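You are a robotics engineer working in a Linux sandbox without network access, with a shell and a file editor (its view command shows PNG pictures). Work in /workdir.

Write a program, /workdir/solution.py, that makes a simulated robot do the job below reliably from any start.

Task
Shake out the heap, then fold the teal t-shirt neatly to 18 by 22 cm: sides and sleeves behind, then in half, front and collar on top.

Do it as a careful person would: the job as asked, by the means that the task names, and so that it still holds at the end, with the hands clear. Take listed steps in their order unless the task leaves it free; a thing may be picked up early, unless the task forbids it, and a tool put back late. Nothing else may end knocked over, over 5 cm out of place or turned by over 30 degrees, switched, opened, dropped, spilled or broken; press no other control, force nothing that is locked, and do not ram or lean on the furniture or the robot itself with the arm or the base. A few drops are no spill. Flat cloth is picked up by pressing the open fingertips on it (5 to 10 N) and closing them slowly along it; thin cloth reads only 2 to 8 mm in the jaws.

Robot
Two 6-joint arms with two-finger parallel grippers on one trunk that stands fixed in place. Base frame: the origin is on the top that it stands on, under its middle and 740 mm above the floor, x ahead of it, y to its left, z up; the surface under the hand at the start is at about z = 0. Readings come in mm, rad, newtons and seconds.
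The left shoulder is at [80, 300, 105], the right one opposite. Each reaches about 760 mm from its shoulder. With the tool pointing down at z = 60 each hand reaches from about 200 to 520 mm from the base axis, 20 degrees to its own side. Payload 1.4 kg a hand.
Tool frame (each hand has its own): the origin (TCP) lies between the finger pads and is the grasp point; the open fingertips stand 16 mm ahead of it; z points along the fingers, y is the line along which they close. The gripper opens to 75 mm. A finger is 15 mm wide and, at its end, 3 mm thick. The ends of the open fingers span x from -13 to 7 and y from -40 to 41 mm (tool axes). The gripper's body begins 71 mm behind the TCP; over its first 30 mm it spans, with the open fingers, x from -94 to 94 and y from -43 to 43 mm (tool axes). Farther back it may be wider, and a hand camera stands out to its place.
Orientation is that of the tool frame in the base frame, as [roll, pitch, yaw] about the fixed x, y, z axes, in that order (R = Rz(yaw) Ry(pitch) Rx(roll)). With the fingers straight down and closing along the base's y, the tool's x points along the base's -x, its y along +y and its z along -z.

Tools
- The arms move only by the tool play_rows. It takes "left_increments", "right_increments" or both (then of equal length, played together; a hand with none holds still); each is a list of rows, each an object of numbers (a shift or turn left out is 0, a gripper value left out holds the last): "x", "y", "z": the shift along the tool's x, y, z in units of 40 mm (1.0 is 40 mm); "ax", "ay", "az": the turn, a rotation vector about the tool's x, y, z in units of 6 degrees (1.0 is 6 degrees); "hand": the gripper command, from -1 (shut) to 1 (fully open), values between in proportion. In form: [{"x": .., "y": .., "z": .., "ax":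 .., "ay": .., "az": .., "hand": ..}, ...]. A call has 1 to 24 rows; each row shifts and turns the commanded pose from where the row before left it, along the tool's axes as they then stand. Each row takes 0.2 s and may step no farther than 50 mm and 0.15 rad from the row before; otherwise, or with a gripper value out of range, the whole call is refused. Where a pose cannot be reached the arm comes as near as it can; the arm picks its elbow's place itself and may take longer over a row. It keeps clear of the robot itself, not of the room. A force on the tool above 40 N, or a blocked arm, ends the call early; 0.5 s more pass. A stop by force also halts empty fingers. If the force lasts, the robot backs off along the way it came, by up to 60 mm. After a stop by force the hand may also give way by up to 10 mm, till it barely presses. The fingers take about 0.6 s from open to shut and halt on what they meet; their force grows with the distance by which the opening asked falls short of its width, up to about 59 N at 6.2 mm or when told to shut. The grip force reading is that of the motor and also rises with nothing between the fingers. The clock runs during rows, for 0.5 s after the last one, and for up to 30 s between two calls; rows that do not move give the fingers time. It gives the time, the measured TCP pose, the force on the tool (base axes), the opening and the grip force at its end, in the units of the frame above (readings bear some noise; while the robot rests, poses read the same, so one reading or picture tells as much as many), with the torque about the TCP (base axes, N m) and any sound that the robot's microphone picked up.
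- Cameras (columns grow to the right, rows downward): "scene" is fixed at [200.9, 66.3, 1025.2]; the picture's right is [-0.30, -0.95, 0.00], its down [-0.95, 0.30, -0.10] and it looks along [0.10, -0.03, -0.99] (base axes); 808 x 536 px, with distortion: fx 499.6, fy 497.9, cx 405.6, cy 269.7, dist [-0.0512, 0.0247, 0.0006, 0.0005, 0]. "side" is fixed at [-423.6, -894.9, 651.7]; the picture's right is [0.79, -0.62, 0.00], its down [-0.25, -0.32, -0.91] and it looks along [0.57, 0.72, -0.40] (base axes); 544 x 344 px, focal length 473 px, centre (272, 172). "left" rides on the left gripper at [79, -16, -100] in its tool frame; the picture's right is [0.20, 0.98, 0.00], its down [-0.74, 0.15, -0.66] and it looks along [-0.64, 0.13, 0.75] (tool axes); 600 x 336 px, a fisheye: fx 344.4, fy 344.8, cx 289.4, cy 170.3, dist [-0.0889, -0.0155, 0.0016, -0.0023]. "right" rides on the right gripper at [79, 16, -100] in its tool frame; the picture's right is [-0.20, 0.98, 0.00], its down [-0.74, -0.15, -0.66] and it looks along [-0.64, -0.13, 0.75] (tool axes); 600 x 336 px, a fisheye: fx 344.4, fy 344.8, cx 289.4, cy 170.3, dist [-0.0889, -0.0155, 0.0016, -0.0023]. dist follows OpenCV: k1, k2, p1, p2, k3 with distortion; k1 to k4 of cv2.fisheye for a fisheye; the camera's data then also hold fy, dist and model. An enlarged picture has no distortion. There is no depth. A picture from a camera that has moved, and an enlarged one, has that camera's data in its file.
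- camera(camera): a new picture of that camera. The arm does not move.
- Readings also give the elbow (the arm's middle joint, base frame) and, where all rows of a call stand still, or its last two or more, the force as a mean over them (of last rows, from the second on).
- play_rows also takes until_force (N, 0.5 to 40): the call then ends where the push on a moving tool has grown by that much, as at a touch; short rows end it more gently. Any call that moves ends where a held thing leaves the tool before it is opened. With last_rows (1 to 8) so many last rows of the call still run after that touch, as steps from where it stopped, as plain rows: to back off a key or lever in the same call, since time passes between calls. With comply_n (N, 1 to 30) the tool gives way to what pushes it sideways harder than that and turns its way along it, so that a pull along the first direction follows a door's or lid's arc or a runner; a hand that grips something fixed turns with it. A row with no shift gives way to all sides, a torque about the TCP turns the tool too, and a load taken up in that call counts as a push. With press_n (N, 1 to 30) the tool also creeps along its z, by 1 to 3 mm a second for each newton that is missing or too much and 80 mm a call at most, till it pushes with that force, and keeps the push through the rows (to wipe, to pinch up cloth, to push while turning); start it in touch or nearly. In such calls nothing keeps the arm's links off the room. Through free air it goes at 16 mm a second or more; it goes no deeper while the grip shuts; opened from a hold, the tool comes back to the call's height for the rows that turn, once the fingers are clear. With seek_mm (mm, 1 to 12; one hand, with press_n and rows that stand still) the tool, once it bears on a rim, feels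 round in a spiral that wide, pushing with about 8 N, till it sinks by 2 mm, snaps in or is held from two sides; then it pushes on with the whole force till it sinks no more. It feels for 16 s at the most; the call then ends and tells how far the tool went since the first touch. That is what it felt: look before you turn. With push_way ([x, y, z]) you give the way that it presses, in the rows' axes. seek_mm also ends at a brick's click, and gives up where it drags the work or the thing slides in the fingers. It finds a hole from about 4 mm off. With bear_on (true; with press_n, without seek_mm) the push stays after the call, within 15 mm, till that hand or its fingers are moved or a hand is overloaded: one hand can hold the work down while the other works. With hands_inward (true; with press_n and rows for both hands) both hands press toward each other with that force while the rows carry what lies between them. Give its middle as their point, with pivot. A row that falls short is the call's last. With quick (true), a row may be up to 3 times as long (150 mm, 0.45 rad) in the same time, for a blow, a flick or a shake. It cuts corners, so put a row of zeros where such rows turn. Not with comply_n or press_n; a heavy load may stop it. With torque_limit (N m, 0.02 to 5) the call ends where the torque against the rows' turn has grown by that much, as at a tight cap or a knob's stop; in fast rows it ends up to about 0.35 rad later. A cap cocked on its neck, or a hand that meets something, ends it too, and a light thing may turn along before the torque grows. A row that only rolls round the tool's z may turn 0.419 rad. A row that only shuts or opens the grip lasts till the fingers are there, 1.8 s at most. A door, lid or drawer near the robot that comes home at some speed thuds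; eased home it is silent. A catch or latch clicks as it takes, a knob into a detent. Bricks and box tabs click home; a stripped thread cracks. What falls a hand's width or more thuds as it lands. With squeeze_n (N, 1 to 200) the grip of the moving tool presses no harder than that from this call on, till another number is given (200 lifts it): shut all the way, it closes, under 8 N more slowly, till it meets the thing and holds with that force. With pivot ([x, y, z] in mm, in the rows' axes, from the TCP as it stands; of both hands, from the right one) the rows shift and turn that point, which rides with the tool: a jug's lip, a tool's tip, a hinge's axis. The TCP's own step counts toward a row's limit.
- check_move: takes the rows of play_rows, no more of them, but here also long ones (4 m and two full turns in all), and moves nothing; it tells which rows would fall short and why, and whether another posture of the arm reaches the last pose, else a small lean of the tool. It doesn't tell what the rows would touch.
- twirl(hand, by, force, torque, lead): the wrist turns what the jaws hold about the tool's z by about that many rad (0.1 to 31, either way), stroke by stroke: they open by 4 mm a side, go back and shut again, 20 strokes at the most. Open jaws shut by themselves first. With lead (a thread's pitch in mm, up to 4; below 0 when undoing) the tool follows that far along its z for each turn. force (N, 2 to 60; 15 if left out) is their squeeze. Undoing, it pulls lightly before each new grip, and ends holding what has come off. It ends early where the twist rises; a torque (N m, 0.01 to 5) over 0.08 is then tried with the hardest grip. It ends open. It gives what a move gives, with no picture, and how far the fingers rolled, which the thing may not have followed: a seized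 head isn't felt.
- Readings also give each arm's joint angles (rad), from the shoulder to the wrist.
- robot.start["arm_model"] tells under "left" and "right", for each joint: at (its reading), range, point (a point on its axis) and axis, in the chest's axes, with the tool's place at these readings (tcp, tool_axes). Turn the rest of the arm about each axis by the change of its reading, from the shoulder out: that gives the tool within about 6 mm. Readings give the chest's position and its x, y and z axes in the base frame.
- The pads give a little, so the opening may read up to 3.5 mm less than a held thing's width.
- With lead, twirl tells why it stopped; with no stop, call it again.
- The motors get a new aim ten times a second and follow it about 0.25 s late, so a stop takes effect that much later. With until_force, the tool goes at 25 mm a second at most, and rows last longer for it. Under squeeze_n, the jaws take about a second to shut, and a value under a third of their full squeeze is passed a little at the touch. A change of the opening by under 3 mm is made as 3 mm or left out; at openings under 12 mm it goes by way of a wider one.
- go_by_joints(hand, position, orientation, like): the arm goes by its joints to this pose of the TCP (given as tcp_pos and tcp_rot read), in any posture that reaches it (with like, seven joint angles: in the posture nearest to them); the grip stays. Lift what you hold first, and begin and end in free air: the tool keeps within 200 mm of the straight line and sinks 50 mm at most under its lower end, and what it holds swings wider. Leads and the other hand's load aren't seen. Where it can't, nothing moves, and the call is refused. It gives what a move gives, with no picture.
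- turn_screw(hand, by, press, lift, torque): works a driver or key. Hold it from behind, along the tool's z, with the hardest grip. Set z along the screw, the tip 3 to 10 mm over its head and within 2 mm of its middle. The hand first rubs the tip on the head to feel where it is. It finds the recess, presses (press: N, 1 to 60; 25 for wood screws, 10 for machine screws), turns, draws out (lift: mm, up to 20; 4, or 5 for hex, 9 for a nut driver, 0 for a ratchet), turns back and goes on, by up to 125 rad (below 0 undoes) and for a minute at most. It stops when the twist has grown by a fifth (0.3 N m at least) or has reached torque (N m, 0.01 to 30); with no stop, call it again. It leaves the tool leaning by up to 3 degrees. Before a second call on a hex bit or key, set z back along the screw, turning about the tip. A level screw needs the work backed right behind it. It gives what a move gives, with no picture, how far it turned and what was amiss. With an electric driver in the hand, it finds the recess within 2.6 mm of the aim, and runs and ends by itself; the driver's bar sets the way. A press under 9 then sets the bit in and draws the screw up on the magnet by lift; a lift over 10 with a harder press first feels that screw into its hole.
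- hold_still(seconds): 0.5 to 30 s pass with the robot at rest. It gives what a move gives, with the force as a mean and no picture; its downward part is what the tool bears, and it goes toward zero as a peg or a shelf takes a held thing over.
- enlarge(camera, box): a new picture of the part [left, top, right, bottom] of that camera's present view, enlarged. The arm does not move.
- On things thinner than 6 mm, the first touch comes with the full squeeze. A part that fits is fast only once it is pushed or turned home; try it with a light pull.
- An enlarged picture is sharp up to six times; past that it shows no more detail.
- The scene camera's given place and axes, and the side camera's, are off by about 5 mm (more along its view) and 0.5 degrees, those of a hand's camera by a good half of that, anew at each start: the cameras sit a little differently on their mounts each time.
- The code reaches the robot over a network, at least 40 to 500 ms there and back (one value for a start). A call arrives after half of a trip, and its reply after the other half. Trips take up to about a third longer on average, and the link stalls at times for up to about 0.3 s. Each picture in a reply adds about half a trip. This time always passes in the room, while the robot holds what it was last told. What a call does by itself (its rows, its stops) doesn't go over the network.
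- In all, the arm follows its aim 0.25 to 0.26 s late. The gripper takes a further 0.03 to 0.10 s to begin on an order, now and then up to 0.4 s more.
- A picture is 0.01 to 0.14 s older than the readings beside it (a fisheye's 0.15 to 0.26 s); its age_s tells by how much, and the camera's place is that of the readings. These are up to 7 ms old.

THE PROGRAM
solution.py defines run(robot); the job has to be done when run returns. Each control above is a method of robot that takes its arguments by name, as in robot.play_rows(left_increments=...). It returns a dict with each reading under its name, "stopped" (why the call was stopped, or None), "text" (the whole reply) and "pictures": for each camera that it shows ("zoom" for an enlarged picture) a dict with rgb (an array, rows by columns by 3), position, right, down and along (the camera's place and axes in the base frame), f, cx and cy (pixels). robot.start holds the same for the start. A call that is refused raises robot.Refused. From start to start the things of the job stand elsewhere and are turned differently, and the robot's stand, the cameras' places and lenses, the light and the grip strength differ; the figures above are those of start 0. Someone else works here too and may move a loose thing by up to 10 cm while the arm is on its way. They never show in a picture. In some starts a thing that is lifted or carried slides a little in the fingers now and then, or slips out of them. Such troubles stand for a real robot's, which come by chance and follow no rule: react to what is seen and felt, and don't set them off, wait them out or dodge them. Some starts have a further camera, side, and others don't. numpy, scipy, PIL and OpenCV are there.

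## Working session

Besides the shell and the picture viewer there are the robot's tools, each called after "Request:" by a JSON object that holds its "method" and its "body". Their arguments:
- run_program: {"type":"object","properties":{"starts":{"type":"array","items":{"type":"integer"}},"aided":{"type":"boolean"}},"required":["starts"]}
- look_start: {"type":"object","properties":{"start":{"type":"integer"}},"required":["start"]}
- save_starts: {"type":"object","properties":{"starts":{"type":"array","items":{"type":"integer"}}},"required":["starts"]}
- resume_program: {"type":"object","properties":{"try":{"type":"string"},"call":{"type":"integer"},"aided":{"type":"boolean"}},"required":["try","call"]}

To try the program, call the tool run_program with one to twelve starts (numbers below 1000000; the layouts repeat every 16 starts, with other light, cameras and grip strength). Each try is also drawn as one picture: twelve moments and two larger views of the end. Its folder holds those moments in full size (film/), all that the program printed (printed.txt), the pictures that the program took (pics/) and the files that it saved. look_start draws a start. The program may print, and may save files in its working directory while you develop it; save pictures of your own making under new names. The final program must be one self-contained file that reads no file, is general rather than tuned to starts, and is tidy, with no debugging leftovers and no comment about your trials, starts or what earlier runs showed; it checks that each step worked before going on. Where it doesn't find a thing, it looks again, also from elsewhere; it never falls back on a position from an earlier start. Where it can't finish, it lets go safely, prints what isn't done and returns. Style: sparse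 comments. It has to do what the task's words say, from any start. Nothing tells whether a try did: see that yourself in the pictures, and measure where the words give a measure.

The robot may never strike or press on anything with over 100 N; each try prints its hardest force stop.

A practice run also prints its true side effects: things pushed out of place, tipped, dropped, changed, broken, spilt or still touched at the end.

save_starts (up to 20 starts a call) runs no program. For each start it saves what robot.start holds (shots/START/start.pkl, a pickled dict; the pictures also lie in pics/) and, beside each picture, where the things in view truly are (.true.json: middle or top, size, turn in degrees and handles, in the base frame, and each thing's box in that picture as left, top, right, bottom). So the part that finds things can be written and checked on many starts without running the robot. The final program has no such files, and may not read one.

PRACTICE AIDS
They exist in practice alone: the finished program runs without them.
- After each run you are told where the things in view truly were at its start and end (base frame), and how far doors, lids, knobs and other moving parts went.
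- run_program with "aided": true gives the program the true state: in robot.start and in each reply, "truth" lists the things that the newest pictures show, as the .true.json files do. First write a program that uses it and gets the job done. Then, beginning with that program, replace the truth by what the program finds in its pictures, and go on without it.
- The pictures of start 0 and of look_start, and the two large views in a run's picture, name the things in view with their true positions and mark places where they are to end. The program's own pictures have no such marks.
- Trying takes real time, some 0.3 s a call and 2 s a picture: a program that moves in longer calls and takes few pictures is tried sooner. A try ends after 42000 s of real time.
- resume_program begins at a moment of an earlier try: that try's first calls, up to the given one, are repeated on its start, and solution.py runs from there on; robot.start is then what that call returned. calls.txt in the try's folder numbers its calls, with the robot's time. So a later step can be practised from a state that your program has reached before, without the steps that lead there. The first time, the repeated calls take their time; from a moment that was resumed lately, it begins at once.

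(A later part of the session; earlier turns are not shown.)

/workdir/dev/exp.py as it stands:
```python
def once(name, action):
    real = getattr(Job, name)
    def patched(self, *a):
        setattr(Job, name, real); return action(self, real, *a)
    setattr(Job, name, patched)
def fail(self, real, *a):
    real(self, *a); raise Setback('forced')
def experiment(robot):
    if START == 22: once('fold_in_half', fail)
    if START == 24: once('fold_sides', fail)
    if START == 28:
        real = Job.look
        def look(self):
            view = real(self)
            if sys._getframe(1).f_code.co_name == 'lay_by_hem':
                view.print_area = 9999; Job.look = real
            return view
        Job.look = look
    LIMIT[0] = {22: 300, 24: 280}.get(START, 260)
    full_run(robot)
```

View /tmp/a.png

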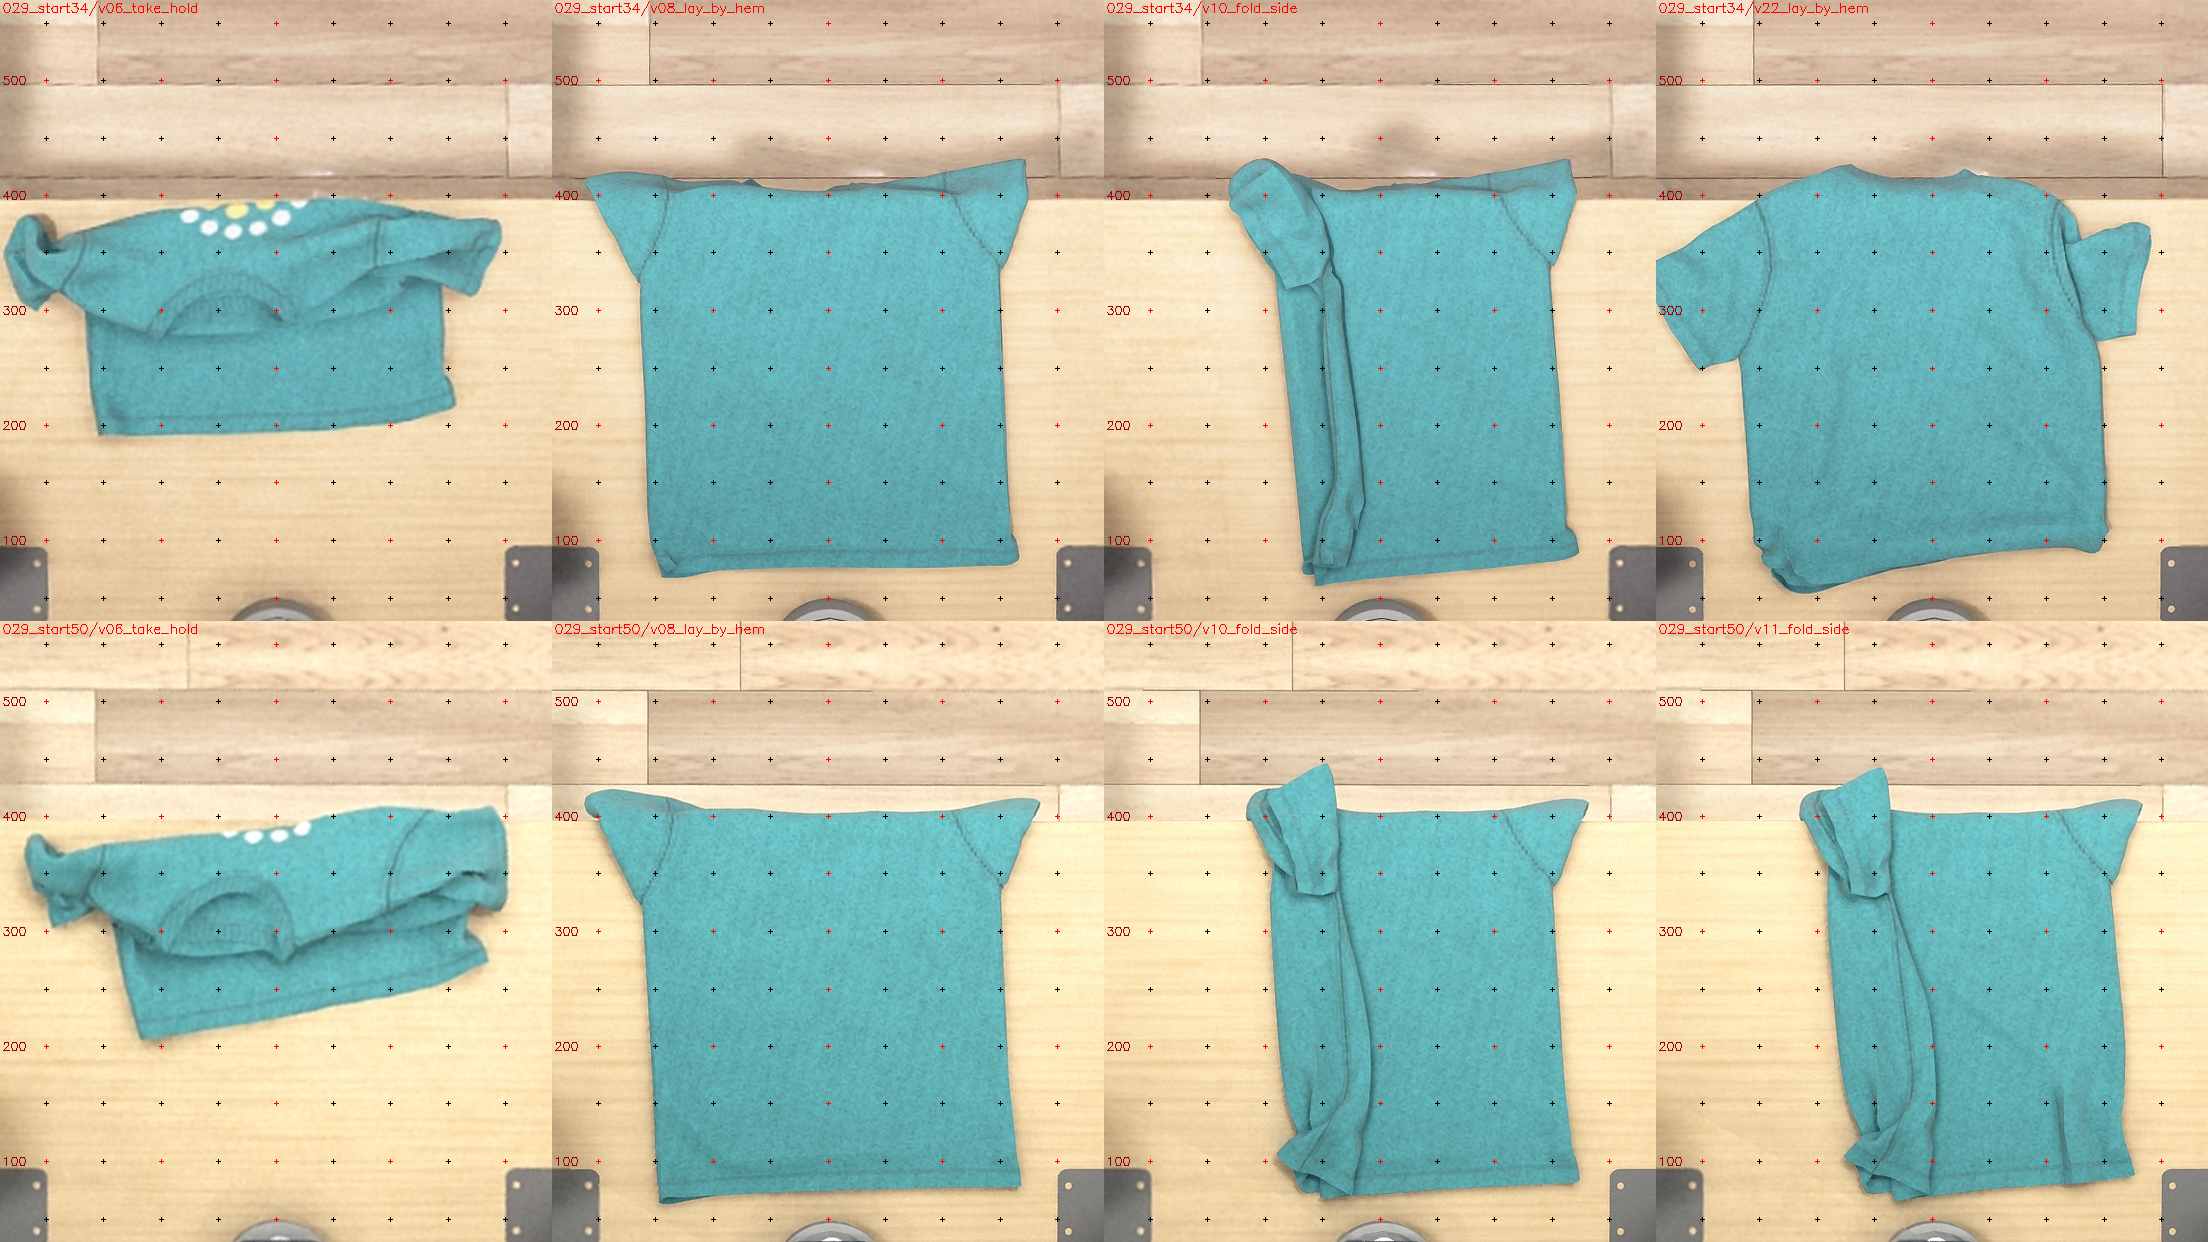

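```bash
cd /workdir && wc -l dev/part1.py dev/part2.py dev/hook.py dev/exp.py && cat dev/part1.py
```

```text
  635 dev/part1.py
  413 dev/part2.py
   81 dev/hook.py
   20 dev/exp.py
 1149 total
"""Shake out a heaped t-shirt and fold it to 18 by 22 cm, front and collar on top.

Lengths are in mm in the base frame. Poses are those of the fingertips.
"""
import re
from collections import namedtuple

import cv2
import numpy as np
from scipy.spatial.transform import Rotation
from scipy.stats import theilslopes

FOLDED_WIDTH, FOLDED_LENGTH = 180.0, 220.0
STRIP_WIDTH = FOLDED_WIDTH - 6  # the two halves never lie quite flush
SHIRT_LENGTH = 2 * FOLDED_LENGTH - 12
LAST_BEGINNING, LAST_SHAKE = 450.0, 620.0  # seconds on the clock

SIDES = ("left", "right")
SIGN = {"left": 1.0, "right": -1.0}
OTHER = {"left": "right", "right": "left"}
UP = np.array([0.0, 0.0, 1.0])

Pose = namedtuple("Pose", "tip axes gap", defaults=[None])


class Setback(Exception):
    """A step did not work out; the job goes on from what is then seen and felt."""


def unit(vector):
    return np.asarray(vector, float) / max(np.linalg.norm(vector), 1e-9)


def angle(vector):
    return np.arctan2(vector[1], vector[0])


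def heading(turn):
    return np.array([np.cos(turn), np.sin(turn)])


def spin(vector):
    return cv2.Rodrigues(np.asarray(vector, float))[0]


def turn_between(axes, other):
    return Rotation.from_matrix(axes.T @ other).as_rotvec()


def at(xy, z):
    return np.array([xy[0], xy[1], z], float)


def swing(start, end, low, rows):
    """Places and heights of a pinch that turns cloth over; it rises steeply, or the cloth would only slide."""
    high = max(0.45 * (start - end), 64)
    turned = (np.pi - np.arcsin(low / high)) * np.arange(1, rows + 1) / rows
    return np.c_[start + (end - start) * (1 - np.cos(turned)) / (1 - np.cos(turned[-1])), high * np.sin(turned)]


def straight(places, values, least=-np.inf, most=np.inf):
    """A line through the credible values, despite strays; level if they lie close together."""
    credible = (values > least) & (values < most)
    places, values = places[credible], values[credible]
    if len(places) < 5:
        return np.poly1d([0.0])
    slope = theilslopes(values, places)[0] if np.ptp(places) > 80 else 0.0
    return np.poly1d([slope, np.median(values - slope * places)])


# ---------------------------------------------------------------- arm geometry

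UPPER_ARM, FOREARM, WRIST, ELBOW_BEND = 264.0, 252.3, 74.0, 0.2403
TCP_TO_TIP = np.array([-3.0, 0.0, 16.0])
TIP_TO_WRIST = np.array([-41.0, 0.0, -182.3])
# Balls round fingertips, fingers, rail, motor and camera, then wrist motor, wrist, elbow and links.
HAND_BALLS = np.array([[0, 0, -12], [-27, 0, -51], [-59, 0, -100], [-41, 0, -156], [82, 0, -116]], float)
RADII = np.array([25, 34, 42, 33, 26, 36, 38, 48] + [36] * 3 + [48] * 3, float)


def shoulder(side):
    return np.array([60.0, 300.0 * SIGN[side], 105.0])


def azimuth(side, point):
    return angle(np.asarray(point)[:2] - shoulder(side)[:2])


def radius(side, point):
    return np.hypot(*(point - shoulder(side))[:2])


def tool_axes(toward, tilt):
    """Fingers tilted from straight down toward a heading; they close level, across it."""
    return spin(UP * toward) @ spin([0.0, np.pi - tilt, 0.0])


def mirrored_axes(side, toward, tilt, roll):
    """Tool axes from degrees as they are for the left hand; the right hand gets their mirror image."""
    toward, tilt, roll = np.radians([toward * SIGN[side], tilt, roll * SIGN[side]])
    return tool_axes(toward, tilt) @ spin(UP * roll)


def posture(side, tip, axes):
    """How far the joints are from their ends, and the centres of the arm's balls."""
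    wrist, root, fingers = tip + axes @ TIP_TO_WRIST, shoulder(side), axes[:, 2]
    q1 = azimuth(side, wrist)
    out, across = at(heading(q1), 0), at(heading(q1 + np.pi / 2), 0)
    pitch = (np.arctan2(fingers @ out, fingers[2]) + 0.4 * np.pi) % (2 * np.pi) - 0.4 * np.pi
    link = out * np.sin(pitch) + UP * np.cos(pitch)
    inner = out * np.cos(pitch) - UP * np.sin(pitch)
    joint = wrist - WRIST * link
    ahead, above = (joint - root) @ out - 20, joint[2] - root[2]
    reach = np.hypot(ahead, above)
    bend = np.arccos(np.clip((reach**2 - UPPER_ARM**2 - FOREARM**2) / (2 * UPPER_ARM * FOREARM), -1, 1))
    q2 = np.arctan2(ahead, above) - np.arctan2(FOREARM * np.sin(bend), UPPER_ARM + FOREARM * np.cos(bend))
    q3 = bend + ELBOW_BEND
    q5 = np.arcsin(np.clip(fingers @ across, -1, 1))
    q6 = np.arctan2(axes[:, 0] @ np.cross(fingers, inner), axes[:, 0] @ inner)
    slack = min((UPPER_ARM + FOREARM - reach) / 150, q2 + 1.536, 2.059 - q2, 3.054 - q3,
                1.536 - abs(pitch - q2 - q3), 1.536 - abs(q5), 2.059 - abs(q6), 2.0 - abs(q1),
                ((wrist - root) @ out - 25) / 150)
    elbow = root + 20 * out + UPPER_ARM * (out * np.sin(q2) + UP * np.cos(q2))
    links = [elbow + np.outer([0.25, 0.5, 0.75], end - elbow) for end in (joint, root + 20 * out)]
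    return slack, np.vstack([HAND_BALLS @ axes.T + tip, wrist - 72 * inner, joint, elbow, *links]), q6


def room(side, tip, axes, wall):
    """Least leeway to joint ends, wall, table, camera post and arm base (rad, or 100 mm)."""
    slack, balls, _ = posture(side, tip, axes)
    x, y, z = balls[:8].T
    gaps = [wall - (balls[1:, 0] + RADII[1:]).max(), wall - tip[0] - 8,
            (balls[2:, 2] - RADII[2:]).min() + 8,
            (np.hypot(x + np.maximum(z - 100, 0) / 2, y) - RADII[:8] - np.interp(z, [60, 90], [50, 32])).min(),
            (np.hypot(*(balls - shoulder(side))[:8, :2].T) - RADII[:8])[z < 170].min(initial=999) - 65,
            radius(side, tip) - 125]
    return min(slack, min(gaps) / 100)


def between(balls, others):
    return (np.linalg.norm(balls[:, None] - others, axis=2) - RADII[:, None] - RADII).min()


def leant(side, tip, axes, wall, need):
    """The axes, leant in the arm's plane as little as gives the leeway needed."""
    hinge = at(heading(azimuth(side, tip) - np.pi / 2), 0)
    best, most = axes, -np.inf
    for lean in sorted(np.arange(-0.8, 2.2, 0.04), key=abs):
        tried = spin(hinge * lean) @ axes
        leeway = room(side, tip, tried, wall)
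        if leeway >= need:
            return tried
        if leeway > most + 0.004:
            best, most = tried, leeway
    return best


def pinch_axes(side, xy, closing, wall, other_arm):
    """Best axes for a pinch that closes along about this heading, or None if out of reach."""
    tip, best, least = at(xy, 0), None, np.inf
    for off in np.linspace(-0.5, 0.5, 5):
        for toward in (closing + off - np.pi / 2, closing + off + np.pi / 2):
            for tilt in np.radians([0, 7, 14, 21, 28, 34, -7, -14, -21, -28]):
                axes = tool_axes(toward, tilt)
                _, balls, roll = posture(side, tip, axes)
                cost = abs(tilt) + 0.15 * abs(roll) + 1.5 * abs(off)
                if cost > least:
                    continue
                leeway = min(room(side, tip, axes, wall), posture(side, tip + 40 * UP, axes)[0],
                             between(balls, other_arm) / 200)
                cost += 20 * max(0.0, 0.12 - leeway)
                if leeway > 0.02 and cost < least:
                    best, least = axes, cost
    return best


# ---------------------------------------------------------------- moving

class Arms:
    """Plays way points as rows and keeps track of the commanded poses."""

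    def __init__(self, robot, wall):
        self.robot, self.state, self.wall = robot, robot.start, wall
        self.aim = {side: self.pose(side) for side in SIDES}

    def pose(self, side):
        axes = Rotation.from_euler("xyz", self.state[side + "_tcp_rot"]).as_matrix()
        return Pose(np.array(self.state[side + "_tcp_pos"]) + axes @ TCP_TO_TIP, axes)

    def tip(self, side):
        return self.pose(side).tip

    def lag(self, side):
        return self.aim[side].tip - self.tip(side)

    def swivel_lag(self, side):
        """The part of the lag that comes from friction in the first joint; it lasts through a descent."""
        across = at(heading(azimuth(side, self.tip(side)) + np.pi / 2), 0)
        return across * np.clip(self.lag(side) @ across, -14, 14)

    def balls(self, side):
        return posture(side, *self.pose(side)[:2])[1]

    def holds(self, side):
        return 0.3 < self.state[side + "_opening"] < 20

    def free(self, side, tip, gap=None, tilt=0.0):
        """A pose with the fingers in the arm's plane, as near to this tilt as it can hold them there."""
        tip = np.array(tip, float)
        return Pose(tip, leant(side, tip, tool_axes(azimuth(side, tip), tilt), self.wall, 0.1), gap)

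    def like(self, side, tip, axes=None, gap=None):
        """A pose with the given or present axes, leant only if the place calls for it."""
        tip = np.array(tip, float)
        return Pose(tip, leant(side, tip, self.aim[side].axes if axes is None else axes, self.wall, 0.02), gap)

    def parked(self, side, gap=None):
        return self.free(side, [290, 410 * SIGN[side], 165], gap)

    def pair(self, x, half_span, z, **pace):
        return dict({side: self.free(side, [x, half_span * SIGN[side], z]) for side in SIDES}, **pace)

    def path(self, steps):
        """Poses row by row, round the arm's base. A step holds a pose per side, and "rows" or "pace" in mm a row."""
        sides = [side for side in SIDES if any(side in step for step in steps)]
        poses = {side: [self.aim[side]] for side in sides}
        for step in steps:
            legs, rows = {}, 1
            for side in sides:
                start = poses[side][-1]._replace(gap=None)
                end = step.get(side, start)
                # Turns are taken relative to the arm's plane, so the wrist never goes the long way round.
                first, last = (spin(-UP * azimuth(side, pose.tip)) @ pose.axes for pose in (start, end))
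                legs[side] = start, end, first, turn_between(first, last)
                turn = max(np.linalg.norm(legs[side][3]), np.linalg.norm(turn_between(start.axes, end.axes)))
                rows = max(rows, np.linalg.norm(end.tip - start.tip) / step.get("pace", 70), turn / 0.24)
            rows = step.get("rows") or int(np.ceil(rows))
            for side, (start, end, first, turn) in legs.items():
                nearest = min(175, radius(side, start.tip), radius(side, end.tip))
                for share in np.arange(1, rows) / rows:
                    tip = start.tip + (end.tip - start.tip) * share
                    tip += max(0, nearest - radius(side, tip)) * at(heading(azimuth(side, tip)), 0)
                    axes = spin(UP * azimuth(side, tip)) @ first @ spin(turn * share)
                    poses[side].append(self.like(side, tip, axes, end.gap) if side in step else start)
                poses[side].append(end)
        return {side: row_poses[1:] for side, row_poses in poses.items()}

    @staticmethod
    def row(start, end, longest=148.0, widest=0.44):
        """A row from one pose toward another, the pose it ends in, and whether it needs haste."""
        turn = turn_between(start.axes, end.axes)
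        turn *= min(1, widest / (np.linalg.norm(turn) + 1e-9))
        axes, tcp = start.axes @ spin(turn), start.tip - start.axes @ TCP_TO_TIP
        shift = start.axes.T @ (end.tip - axes @ TCP_TO_TIP - tcp)
        shift *= min(1, longest / (np.linalg.norm(shift) + 1e-9))
        row = dict(zip(("x", "y", "z", "ax", "ay", "az"), np.r_[shift / 40, np.degrees(turn) / 6].tolist()))
        if end.gap is not None:
            row["hand"] = end.gap / 37.5 - 1
        quick = np.linalg.norm(shift) > 49.5 or np.linalg.norm(turn) > 0.148
        return row, Pose(tcp + start.axes @ shift + axes @ TCP_TO_TIP, axes), bool(quick)

    def reaches(self, *steps):
        """Asks the robot whether it can go through the steps."""
        rows = {}
        for side, poses in self.path(steps).items():
            poses = [self.aim[side]] + poses[::-(len(poses) // 24 + 1)][::-1]
            rows[side + "_increments"] = [self.row(*leg, 999, 9)[0] for leg in zip(poses, poses[1:])]
        return "fall short" not in self.robot.check_move(**rows)["text"]

    def move(self, *steps, holding=()):
        """Go through the steps; raises Setback if stopped, short of the end, or empty-handed."""
        path = self.path(steps)
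        for first in range(0, len(next(iter(path.values()))), 24):
            rows, quick, before = {side + "_increments": [] for side in path}, False, dict(self.aim)
            for side, poses in path.items():
                for pose in poses[first:first + 24]:
                    row, self.aim[side], long = self.row(self.aim[side], pose)
                    rows[side + "_increments"].append(row)
                    quick |= long
            try:
                self.state = self.robot.play_rows(quick=quick, **rows)
            except self.robot.Refused as refusal:
                self.aim = before
                raise Setback(f"a move was refused: {refusal}")
            short = re.search(r"(left|right) hand out of reach\D*(\d+)", self.state["text"])
            if self.state["stopped"] or short:
                for side, poses in path.items():
                    played = short and side != short[1] and not self.state["stopped"]
                    self.aim[side] = poses[first + int(short[2]) - 1]._replace(gap=None) if played else self.pose(side)
                if any(np.linalg.norm(self.aim[side].tip - poses[-1].tip) > 25 for side, poses in path.items()) or not short:
                    raise Setback(f"a move ended early: {self.state['stopped'] or short[0]}")
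        for side in holding:
            if not self.holds(side):
                raise Setback(f"the {side} hand holds no cloth")


# ---------------------------------------------------------------- seeing

CORNER = np.array([-40.0, -520.0])  # place of the top view's first pixel; a pixel is 1 mm
VIEW_SHAPE = (700, 1040)
CLOTH_HEIGHT = 5.0


def disc(size):
    return cv2.getStructuringElement(cv2.MORPH_ELLIPSE, (2 * size + 1, 2 * size + 1))


def project(picture, points):
    rays = (points - picture["position"]) @ np.array([picture["right"], picture["down"], picture["along"]]).T
    x, y = rays[..., 0] / rays[..., 2], rays[..., 1] / rays[..., 2]
    k1, k2, p1, p2, k3 = picture.get("dist", np.zeros(5))
    r2 = x * x + y * y
    gain = 1 + r2 * (k1 + r2 * (k2 + r2 * k3))
    x, y = x * gain + 2 * p1 * x * y + p2 * (r2 + 2 * x * x), y * gain + p1 * (r2 + 2 * y * y) + 2 * p2 * x * y
    return np.dstack([picture["cx"] + picture["f"] * x,
                      picture["cy"] + picture.get("fy", picture["f"]) * y]).astype(np.float32)


class Overhead:
    """Turns the scene camera's pictures into top views, set right by the arms' base plates."""

    def __init__(self, picture):
        self.eye = np.array(picture["position"])
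        self.set_up(picture, 0, 1)
        grey = self.top_view(picture).mean(axis=2, dtype=np.float32)
        plates = [found for found in (self.find_plate(grey, SIGN[side]) for side in SIDES) if found]
< truncated lines 333-370 >
...axis=1)) > 0.023
        return x[tinted & (x > end - 90) & (x < end - 9)].min(initial=end) + 3


class View:
    """The shirt's silhouette in a top view, and what the arms hide."""

    def __init__(self, overhead, picture, arms):
        self.top = overhead.top_view(picture)
        red, green, _ = cv2.split(cv2.GaussianBlur(np.float32(self.top), (0, 0), 1.0))
        teal = self.teal = np.uint8(((green - red) / (green + red + 20) > 0.13) & overhead.covered)
        outlines = cv2.findContours(cv2.morphologyEx(teal, cv2.MORPH_OPEN, disc(2)),
                                    cv2.RETR_EXTERNAL, cv2.CHAIN_APPROX_NONE)[0]
        outlines = sorted((line for line in outlines if cv2.contourArea(line) > 1500), key=cv2.contourArea)
        self.cloth = cv2.drawContours(np.zeros_like(teal), outlines, -1, 1, cv2.FILLED)
        self.points = np.argwhere(self.cloth) + CORNER
        self.outline = np.vstack([np.zeros((0, 2))] + [line[:, 0, ::-1] for line in outlines]) + CORNER
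        self.print_area = int((cv2.erode(self.cloth, disc(6)) > teal).sum())

        hidden = np.uint8(~overhead.covered)
        for side in SIDES:
            balls = np.vstack([arms.balls(side)[:8], shoulder(side)])
            gain = (overhead.eye[2] - CLOTH_HEIGHT) / (overhead.eye[2] - balls[:, 2])
            pixels = (overhead.eye[:2] + (balls - overhead.eye)[:, :2] * gain[:, None] - CORNER)[:, ::-1]
            for a, b, size in ((0, 1, 22), (1, 2, 45), (2, 3, 40), (4, 4, 28), (3, 5, 38), (3, 6, 38),
                                 (6, 7, 40), (7, 7, 55), (7, 8, 42)):
                cv2.line(hidden, *(tuple(map(int, pixels[end])) for end in (a, b)), 1, int(2 * size * gain[b]))
        self.hidden = hidden > self.cloth
        self.in_view = self.sample(cv2.dilate(np.uint8(self.hidden), disc(5)), self.outline) == 0
        self.table_edge = overhead.table_edge
        self.overhangs = self.points[:, 0].max(initial=0) > self.table_edge - 8

    @staticmethod
    def sample(image, points):
        index = np.clip(np.round(points - CORNER).astype(int), 0, np.array(VIEW_SHAPE) - 1)
        return image[index[..., 0], index[..., 1]]

    def inward(self, place):
        return unit(self.points[np.hypot(*(self.points - place).T) < 45].mean(axis=0) - place)

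    def corners(self, merit, depth):
        """Pinch places and closing headings at the outline's points of most merit, best first."""
        merit = merit - 1000.0 * ~self.in_view
        for _ in range(6):
            place = self.outline[merit.argmax()]
            inward = self.inward(place)
            yield place + depth * inward, angle(inward) + np.pi / 2
            merit = np.where(np.hypot(*(self.outline - place).T) < 70, -np.inf, merit)

    def sharpness(self, scale=15):
        return 0.5 - self.sample(cv2.GaussianBlur(np.float32(self.cloth), (0, 0), scale), self.outline)

    def lobes(self, shun=None):
        """Parts that stick out of the heap and are wide enough to pinch by themselves."""
        bulk = cv2.morphologyEx(self.cloth, cv2.MORPH_OPEN, disc(48))
        wide = cv2.dilate(cv2.morphologyEx(self.cloth, cv2.MORPH_OPEN, disc(14)), disc(2))
        if bulk.any():
            merit = self.sample(cv2.distanceTransform(1 - bulk, cv2.DIST_L2, 5), self.outline)
        else:
            merit = np.hypot(*(self.outline - self.points.mean(axis=0)).T)
        merit = (merit + 150 * self.sharpness()) * self.sample(wide, self.outline)
        if shun is not None:
            merit = merit - 500 * (np.hypot(*(self.outline - shun[:2]).T) < 100)
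        return self.corners(merit, 15)

    def tail(self, hand):
        merit = np.hypot(*(self.outline - hand[:2]).T) + 150 * self.sharpness()
        return next(self.corners(merit, 21))

    def hanging_corners(self, hand, other):
        """Corners of the cloth that trails from two hands, those on the first hand's side favoured."""
        along = unit(hand[:2] - other[:2])
        offset = self.outline - (hand[:2] + other[:2]) / 2
        depth = abs(offset @ [along[1], -along[0]])
        merit = depth + 0.1 * offset @ along + 600 * self.sharpness(18)
        return self.corners(merit - 300 * (depth < 0.55 * depth.max()), 10)

    def square_end(self):
        """Left and right corner of a hem-like square end that faces the robot, and how well it fits."""
        signs = np.where(self.cloth, 1.0, -1.0) * ~self.hidden
        signs = np.pad(np.float32(signs[::4, ::4]), 50)
        x, y = 4.0 * np.mgrid[-50:51, -50:51]
        best = (-1.0, None)
        for turn in np.radians(np.arange(-40, 41, 2.5)):
            ahead, across = heading(turn), heading(turn + np.pi / 2)
            deep, wide = x * ahead[0] + y * ahead[1], abs(x * across[0] + y * across[1])
            for half in (135, 143, 151, 159):
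                inside = np.minimum(deep, half - wide)
                pattern = np.float32(np.sign(inside) * (abs(abs(inside) - 12) < 8) * (deep < 110))
                match = cv2.matchTemplate(signs, pattern / abs(pattern).sum(), cv2.TM_CCORR)
                if match.max() > best[0]:
                    middle = 4 * np.array(np.unravel_index(match.argmax(), match.shape)) + CORNER
                    best = match.max(), {side: middle + SIGN[side] * half * across for side in SIDES}
        return best[1], best[0]

    def extreme(self, near, within, way):
        """The outline's point farthest along a way within a circle, or the circle's centre."""
        points = self.outline[np.hypot(*(self.outline - near).T) < within]
        if not len(points):
            return near
        return points[points @ way > (points @ way).max() - 1.5].mean(axis=0)

    def neck(self, near):
        """The middle between the collar's two points."""
        return np.mean([self.extreme(near + [0, 65 * sign], 60, unit([1, 0.2 * sign])) for sign in SIGN.values()], axis=0)

    def border(self, origin, along, outward, first, last):
        """Stations along a line and how far out the cloth reaches there; hidden ones are left out."""
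        s, out = (self.outline - origin) @ along, (self.outline - origin) @ outward
        bands = (np.flatnonzero(abs(s - station) < 3) for station in np.arange(first, last, 6))
        found = np.array([band[out[band].argmax()] for band in bands if len(band)], int)
        found = found[self.in_view[found]]
        return s[found], out[found]

    def packet(self):
        """Area of the silhouette's hull, and of the print that shows well inside it."""
        hull = cv2.convexHull(np.int32(self.outline - CORNER)[:, ::-1].copy())
        inside = cv2.fillConvexPoly(np.zeros_like(self.teal), hull, 1)
        return inside.sum(), (cv2.erode(inside, disc(15)) > self.teal).sum()

    def differs(self, earlier):
        return cv2.erode(np.uint8((self.cloth > earlier.cloth) & ~earlier.hidden), disc(5)).sum() > 400


class Frame:
    """Axes of the shirt lying lengthwise: s from the hem toward the collar, v to the left."""

    def __init__(self, view, folded=(), half_width=None):
        near, far = view.points[:, 0].min(initial=999), view.points[:, 0].max(initial=0)
        if far - near < 200:
            raise Setback("the shirt does not lie lengthwise")
        self.origin, self.along, self.across = np.array([near, 0.0]), heading(0), heading(np.pi / 2)
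        edges = {side: SIGN[side] * straight(*self.side(view, side, 380 if side in folded else 220)) for side in SIDES}
        middle, self.half_width = (edges["left"] + edges["right"]) / 2, (edges["left"] - edges["right"]) / 2
        if len(folded) == 1:
            middle = edges[OTHER[folded[0]]] + SIGN[folded[0]] * half_width
        waist, neck = self.world(110, middle(110)), self.world(far - near, middle(far - near))
        if len(folded) < 2 and not view.overhangs:
            neck = view.neck(neck)
        self.origin, self.along = waist, unit(neck - waist)
        self.across = heading(angle(self.along) + np.pi / 2)
        self.origin = self.world(-straight(*self.end(view, -1))(0), 0)
        s, v = self.local(view.points).T
        self.length = SHIRT_LENGTH if view.overhangs else s[abs(v) < 70].max(initial=0)

    def local(self, points):
        return (points - self.origin) @ np.array([self.along, self.across]).T

    def world(self, s, v):
        return self.origin + s * self.along + v * self.across

    def side(self, view, side, last, first=25):
        return view.border(self.origin, self.along, self.across * SIGN[side], first, last)

    def end(self, view, sign):
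        return view.border(self.origin, self.across, self.along * sign, -66, 67)

    def reach(self, view, side, s):
        """How far the cloth reaches to one side at a station, or beside it where that is hidden."""
        for span in (6, 18, 36, 72):
            out = self.side(view, side, s + span + 1, s - span)[1]
            if len(out):
                return out.max()
        raise Setback("the shirt's edge is not to be seen")


# ---------------------------------------------------------------- folds

class SideFold:
    """One hand turns the sleeve over while the other comes across and turns the edge near the hem.

    Places are pairs of distance from the shirt's middle and height.
    """

    POSTURES = (45, 17, -41), (45, 13, -45), (60, 12, -41), (75, 8, -35), (92, 0, -33)
    # Depths of the two pinches, and tilt of the crossing hand, whose outer finger has to scrape the table.
    PINCHES = (5, 8, -5), (11, 7, -12), (16, 13, 2)

    def __init__(self, arms, view, frame, side, posture):
        self.arms, self.frame, self.side, self.helper = arms, frame, side, OTHER[side]
        near, self.lean, self.toward = posture
        self.station = {side: min(frame.length - 125, view.table_edge - 25 - frame.origin[0]), self.helper: near}
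        edge = {hand: frame.reach(view, side, s) for hand, s in self.station.items()}
        self.grips = [self.step({hand: (edge[hand] - depth, 0) for hand, depth in zip((side, self.helper), depths)}, tilt / 45, 36)
                      for *depths, tilt in self.PINCHES]

        # The second crease makes up for the first. The bunched sleeve takes up some cloth.
        opposite = straight(*frame.side(view, self.helper, frame.length - 45), most=115)
        line = {hand: np.clip(STRIP_WIDTH - opposite(s), 80, 92) if opposite(s) > 50 else STRIP_WIDTH / 2
                for hand, s in self.station.items()}
        print("   edge", edge, "line", line)
        self.arcs = {}
        for hand, taken_up, low in ((side, 40, 25), (self.helper, 13, 28)):
            start = edge[hand] - 13
            self.arcs[hand] = swing(start, min(2 * line[hand] - start + taken_up, start - 90), low, 9)
        self.end = {hand: arc[-1] for hand, arc in self.arcs.items()}

    def step(self, places, share=1, gap=None, **pace):
        sign, turn = SIGN[self.side], spin(UP * angle(self.frame.along))
        axes = {self.side: spin([sign * 0.14 * share, 0, 0]) @ mirrored_axes(self.side, self.toward, 12, 0),
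                self.helper: spin([0, np.radians(self.lean), 0]) @ mirrored_axes(self.helper, -90, 45 * share, -90)}
        return dict({hand: self.arms.like(hand, at(self.frame.world(self.station[hand], v * sign), z), turn @ axes[hand], gap)
                     for hand, (v, z) in places.items()}, **pace)

    def carry(self):
        return [self.step({hand: self.arcs[hand][row] for hand in SIDES}, (row + 1) / 9) for row in range(9)]

    def leave(self):
        """The fingers open a little and slide out inward, clear of the layer below."""
        sleeve, hem = self.end[self.side], self.end[self.helper]
        return [self.step(self.end, gap=28),
                self.step({self.side: sleeve + (-35, 0), self.helper: hem + (-28, 6)}, pace=15),
                self.step({self.side: (sleeve[0] + 10, 100), self.helper: (-100, 90)})]


class HalfFold:
    """Both hands carry the shoulders' corners to the hem, low, so that the sleeves stay in.

    Places are pairs of distance from the hem and height.
    """

    POSTURES = (-80, 26, 15), (-70, 26, 8), (-55, 28, 0), (-55, 16, 0), (-50, 4, 0)
    GRIP = -45, 33, 0

    def __init__(self, arms, frame, posture, short):
        self.arms, self.frame, self.posture = arms, frame, np.array(posture)
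        self.held = {side: frame.local(arms.tip(side)[:2]) for side in SIDES}
        self.half_span = (self.held["left"][1] - self.held["right"][1]) / 2
        self.end = {side: np.array([2 * FOLDED_LENGTH + short - s, 18]) for side, (s, _) in self.held.items()}

    @classmethod
    def grip(cls, arms, frame, places):
        return {side: arms.like(side, at(place, 0), spin(UP * angle(frame.along)) @ mirrored_axes(side, *cls.GRIP), 36)
                for side, place in places.items()}

    @staticmethod
    def shoulders(view, frame, depth):
        places = {}
        for side in SIDES:
            out = SIGN[side] * frame.across
            corner = view.extreme(frame.world(frame.length - 20, SIGN[side] * STRIP_WIDTH / 2), 45, unit(frame.along + 2 * out))
            places[side] = corner - depth * unit(frame.along + out)
        return places

    def step(self, places, share=1, gap=None, **pace):
        poses = {}
        for side, (s, z) in places.items():
            place = self.frame.world(s, self.held[side][1] * (1 - share) + SIGN[side] * self.half_span * share)
            # Near its own base a hand has to stand more upright.
            posture = self.posture - (0, np.clip(0.4 * (SIGN[side] * place[1] - 75), 0, self.posture[1]), 0)
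            toward, tilt, lean = self.GRIP + (posture - self.GRIP) * share
            axes = spin([0, -np.radians(lean), 0]) @ mirrored_axes(side, toward, tilt, 0)
            poses[side] = self.arms.like(side, at(place, z), spin(UP * angle(self.frame.along) * (1 - share)) @ axes, gap)
        return dict(poses, **pace)

    def carry(self):
        return [self.step({side: (self.held[side][0] - 64, 80) for side in SIDES}, 0.2, pace=30),
                self.step({side: self.end[side] + (87, 62) for side in SIDES}, 0.8, pace=30),
                self.step(self.end, pace=20)]

    def pleat(self, way):
        """From a hold halfway along the strip, lays its lower part in a pleat that shortens it."""
        self.end = {side: np.array([s - way, 34]) for side, (s, _) in self.held.items()}
        return [self.step({side: (s - 0.3 * way, 62) for side, (s, _) in self.held.items()}, 0.3, pace=20),
                self.step({side: self.end[side] + (10, 22) for side in SIDES}, 0.9, pace=20), self.step(self.end, pace=20)]

    def leave(self, slide=-22):
        end = self.end
        return [self.step(end, gap=22), self.step({side: end[side] + (slide, -3) for side in SIDES}, pace=12),
                {side: self.arms.like(side, [self.frame.world(end[side][0], 0)[0], 110 * SIGN[side], 90],
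                                      mirrored_axes(side, -55, 18, 0)) for side in SIDES},
                self.arms.pair(230, 220, 120)]
```

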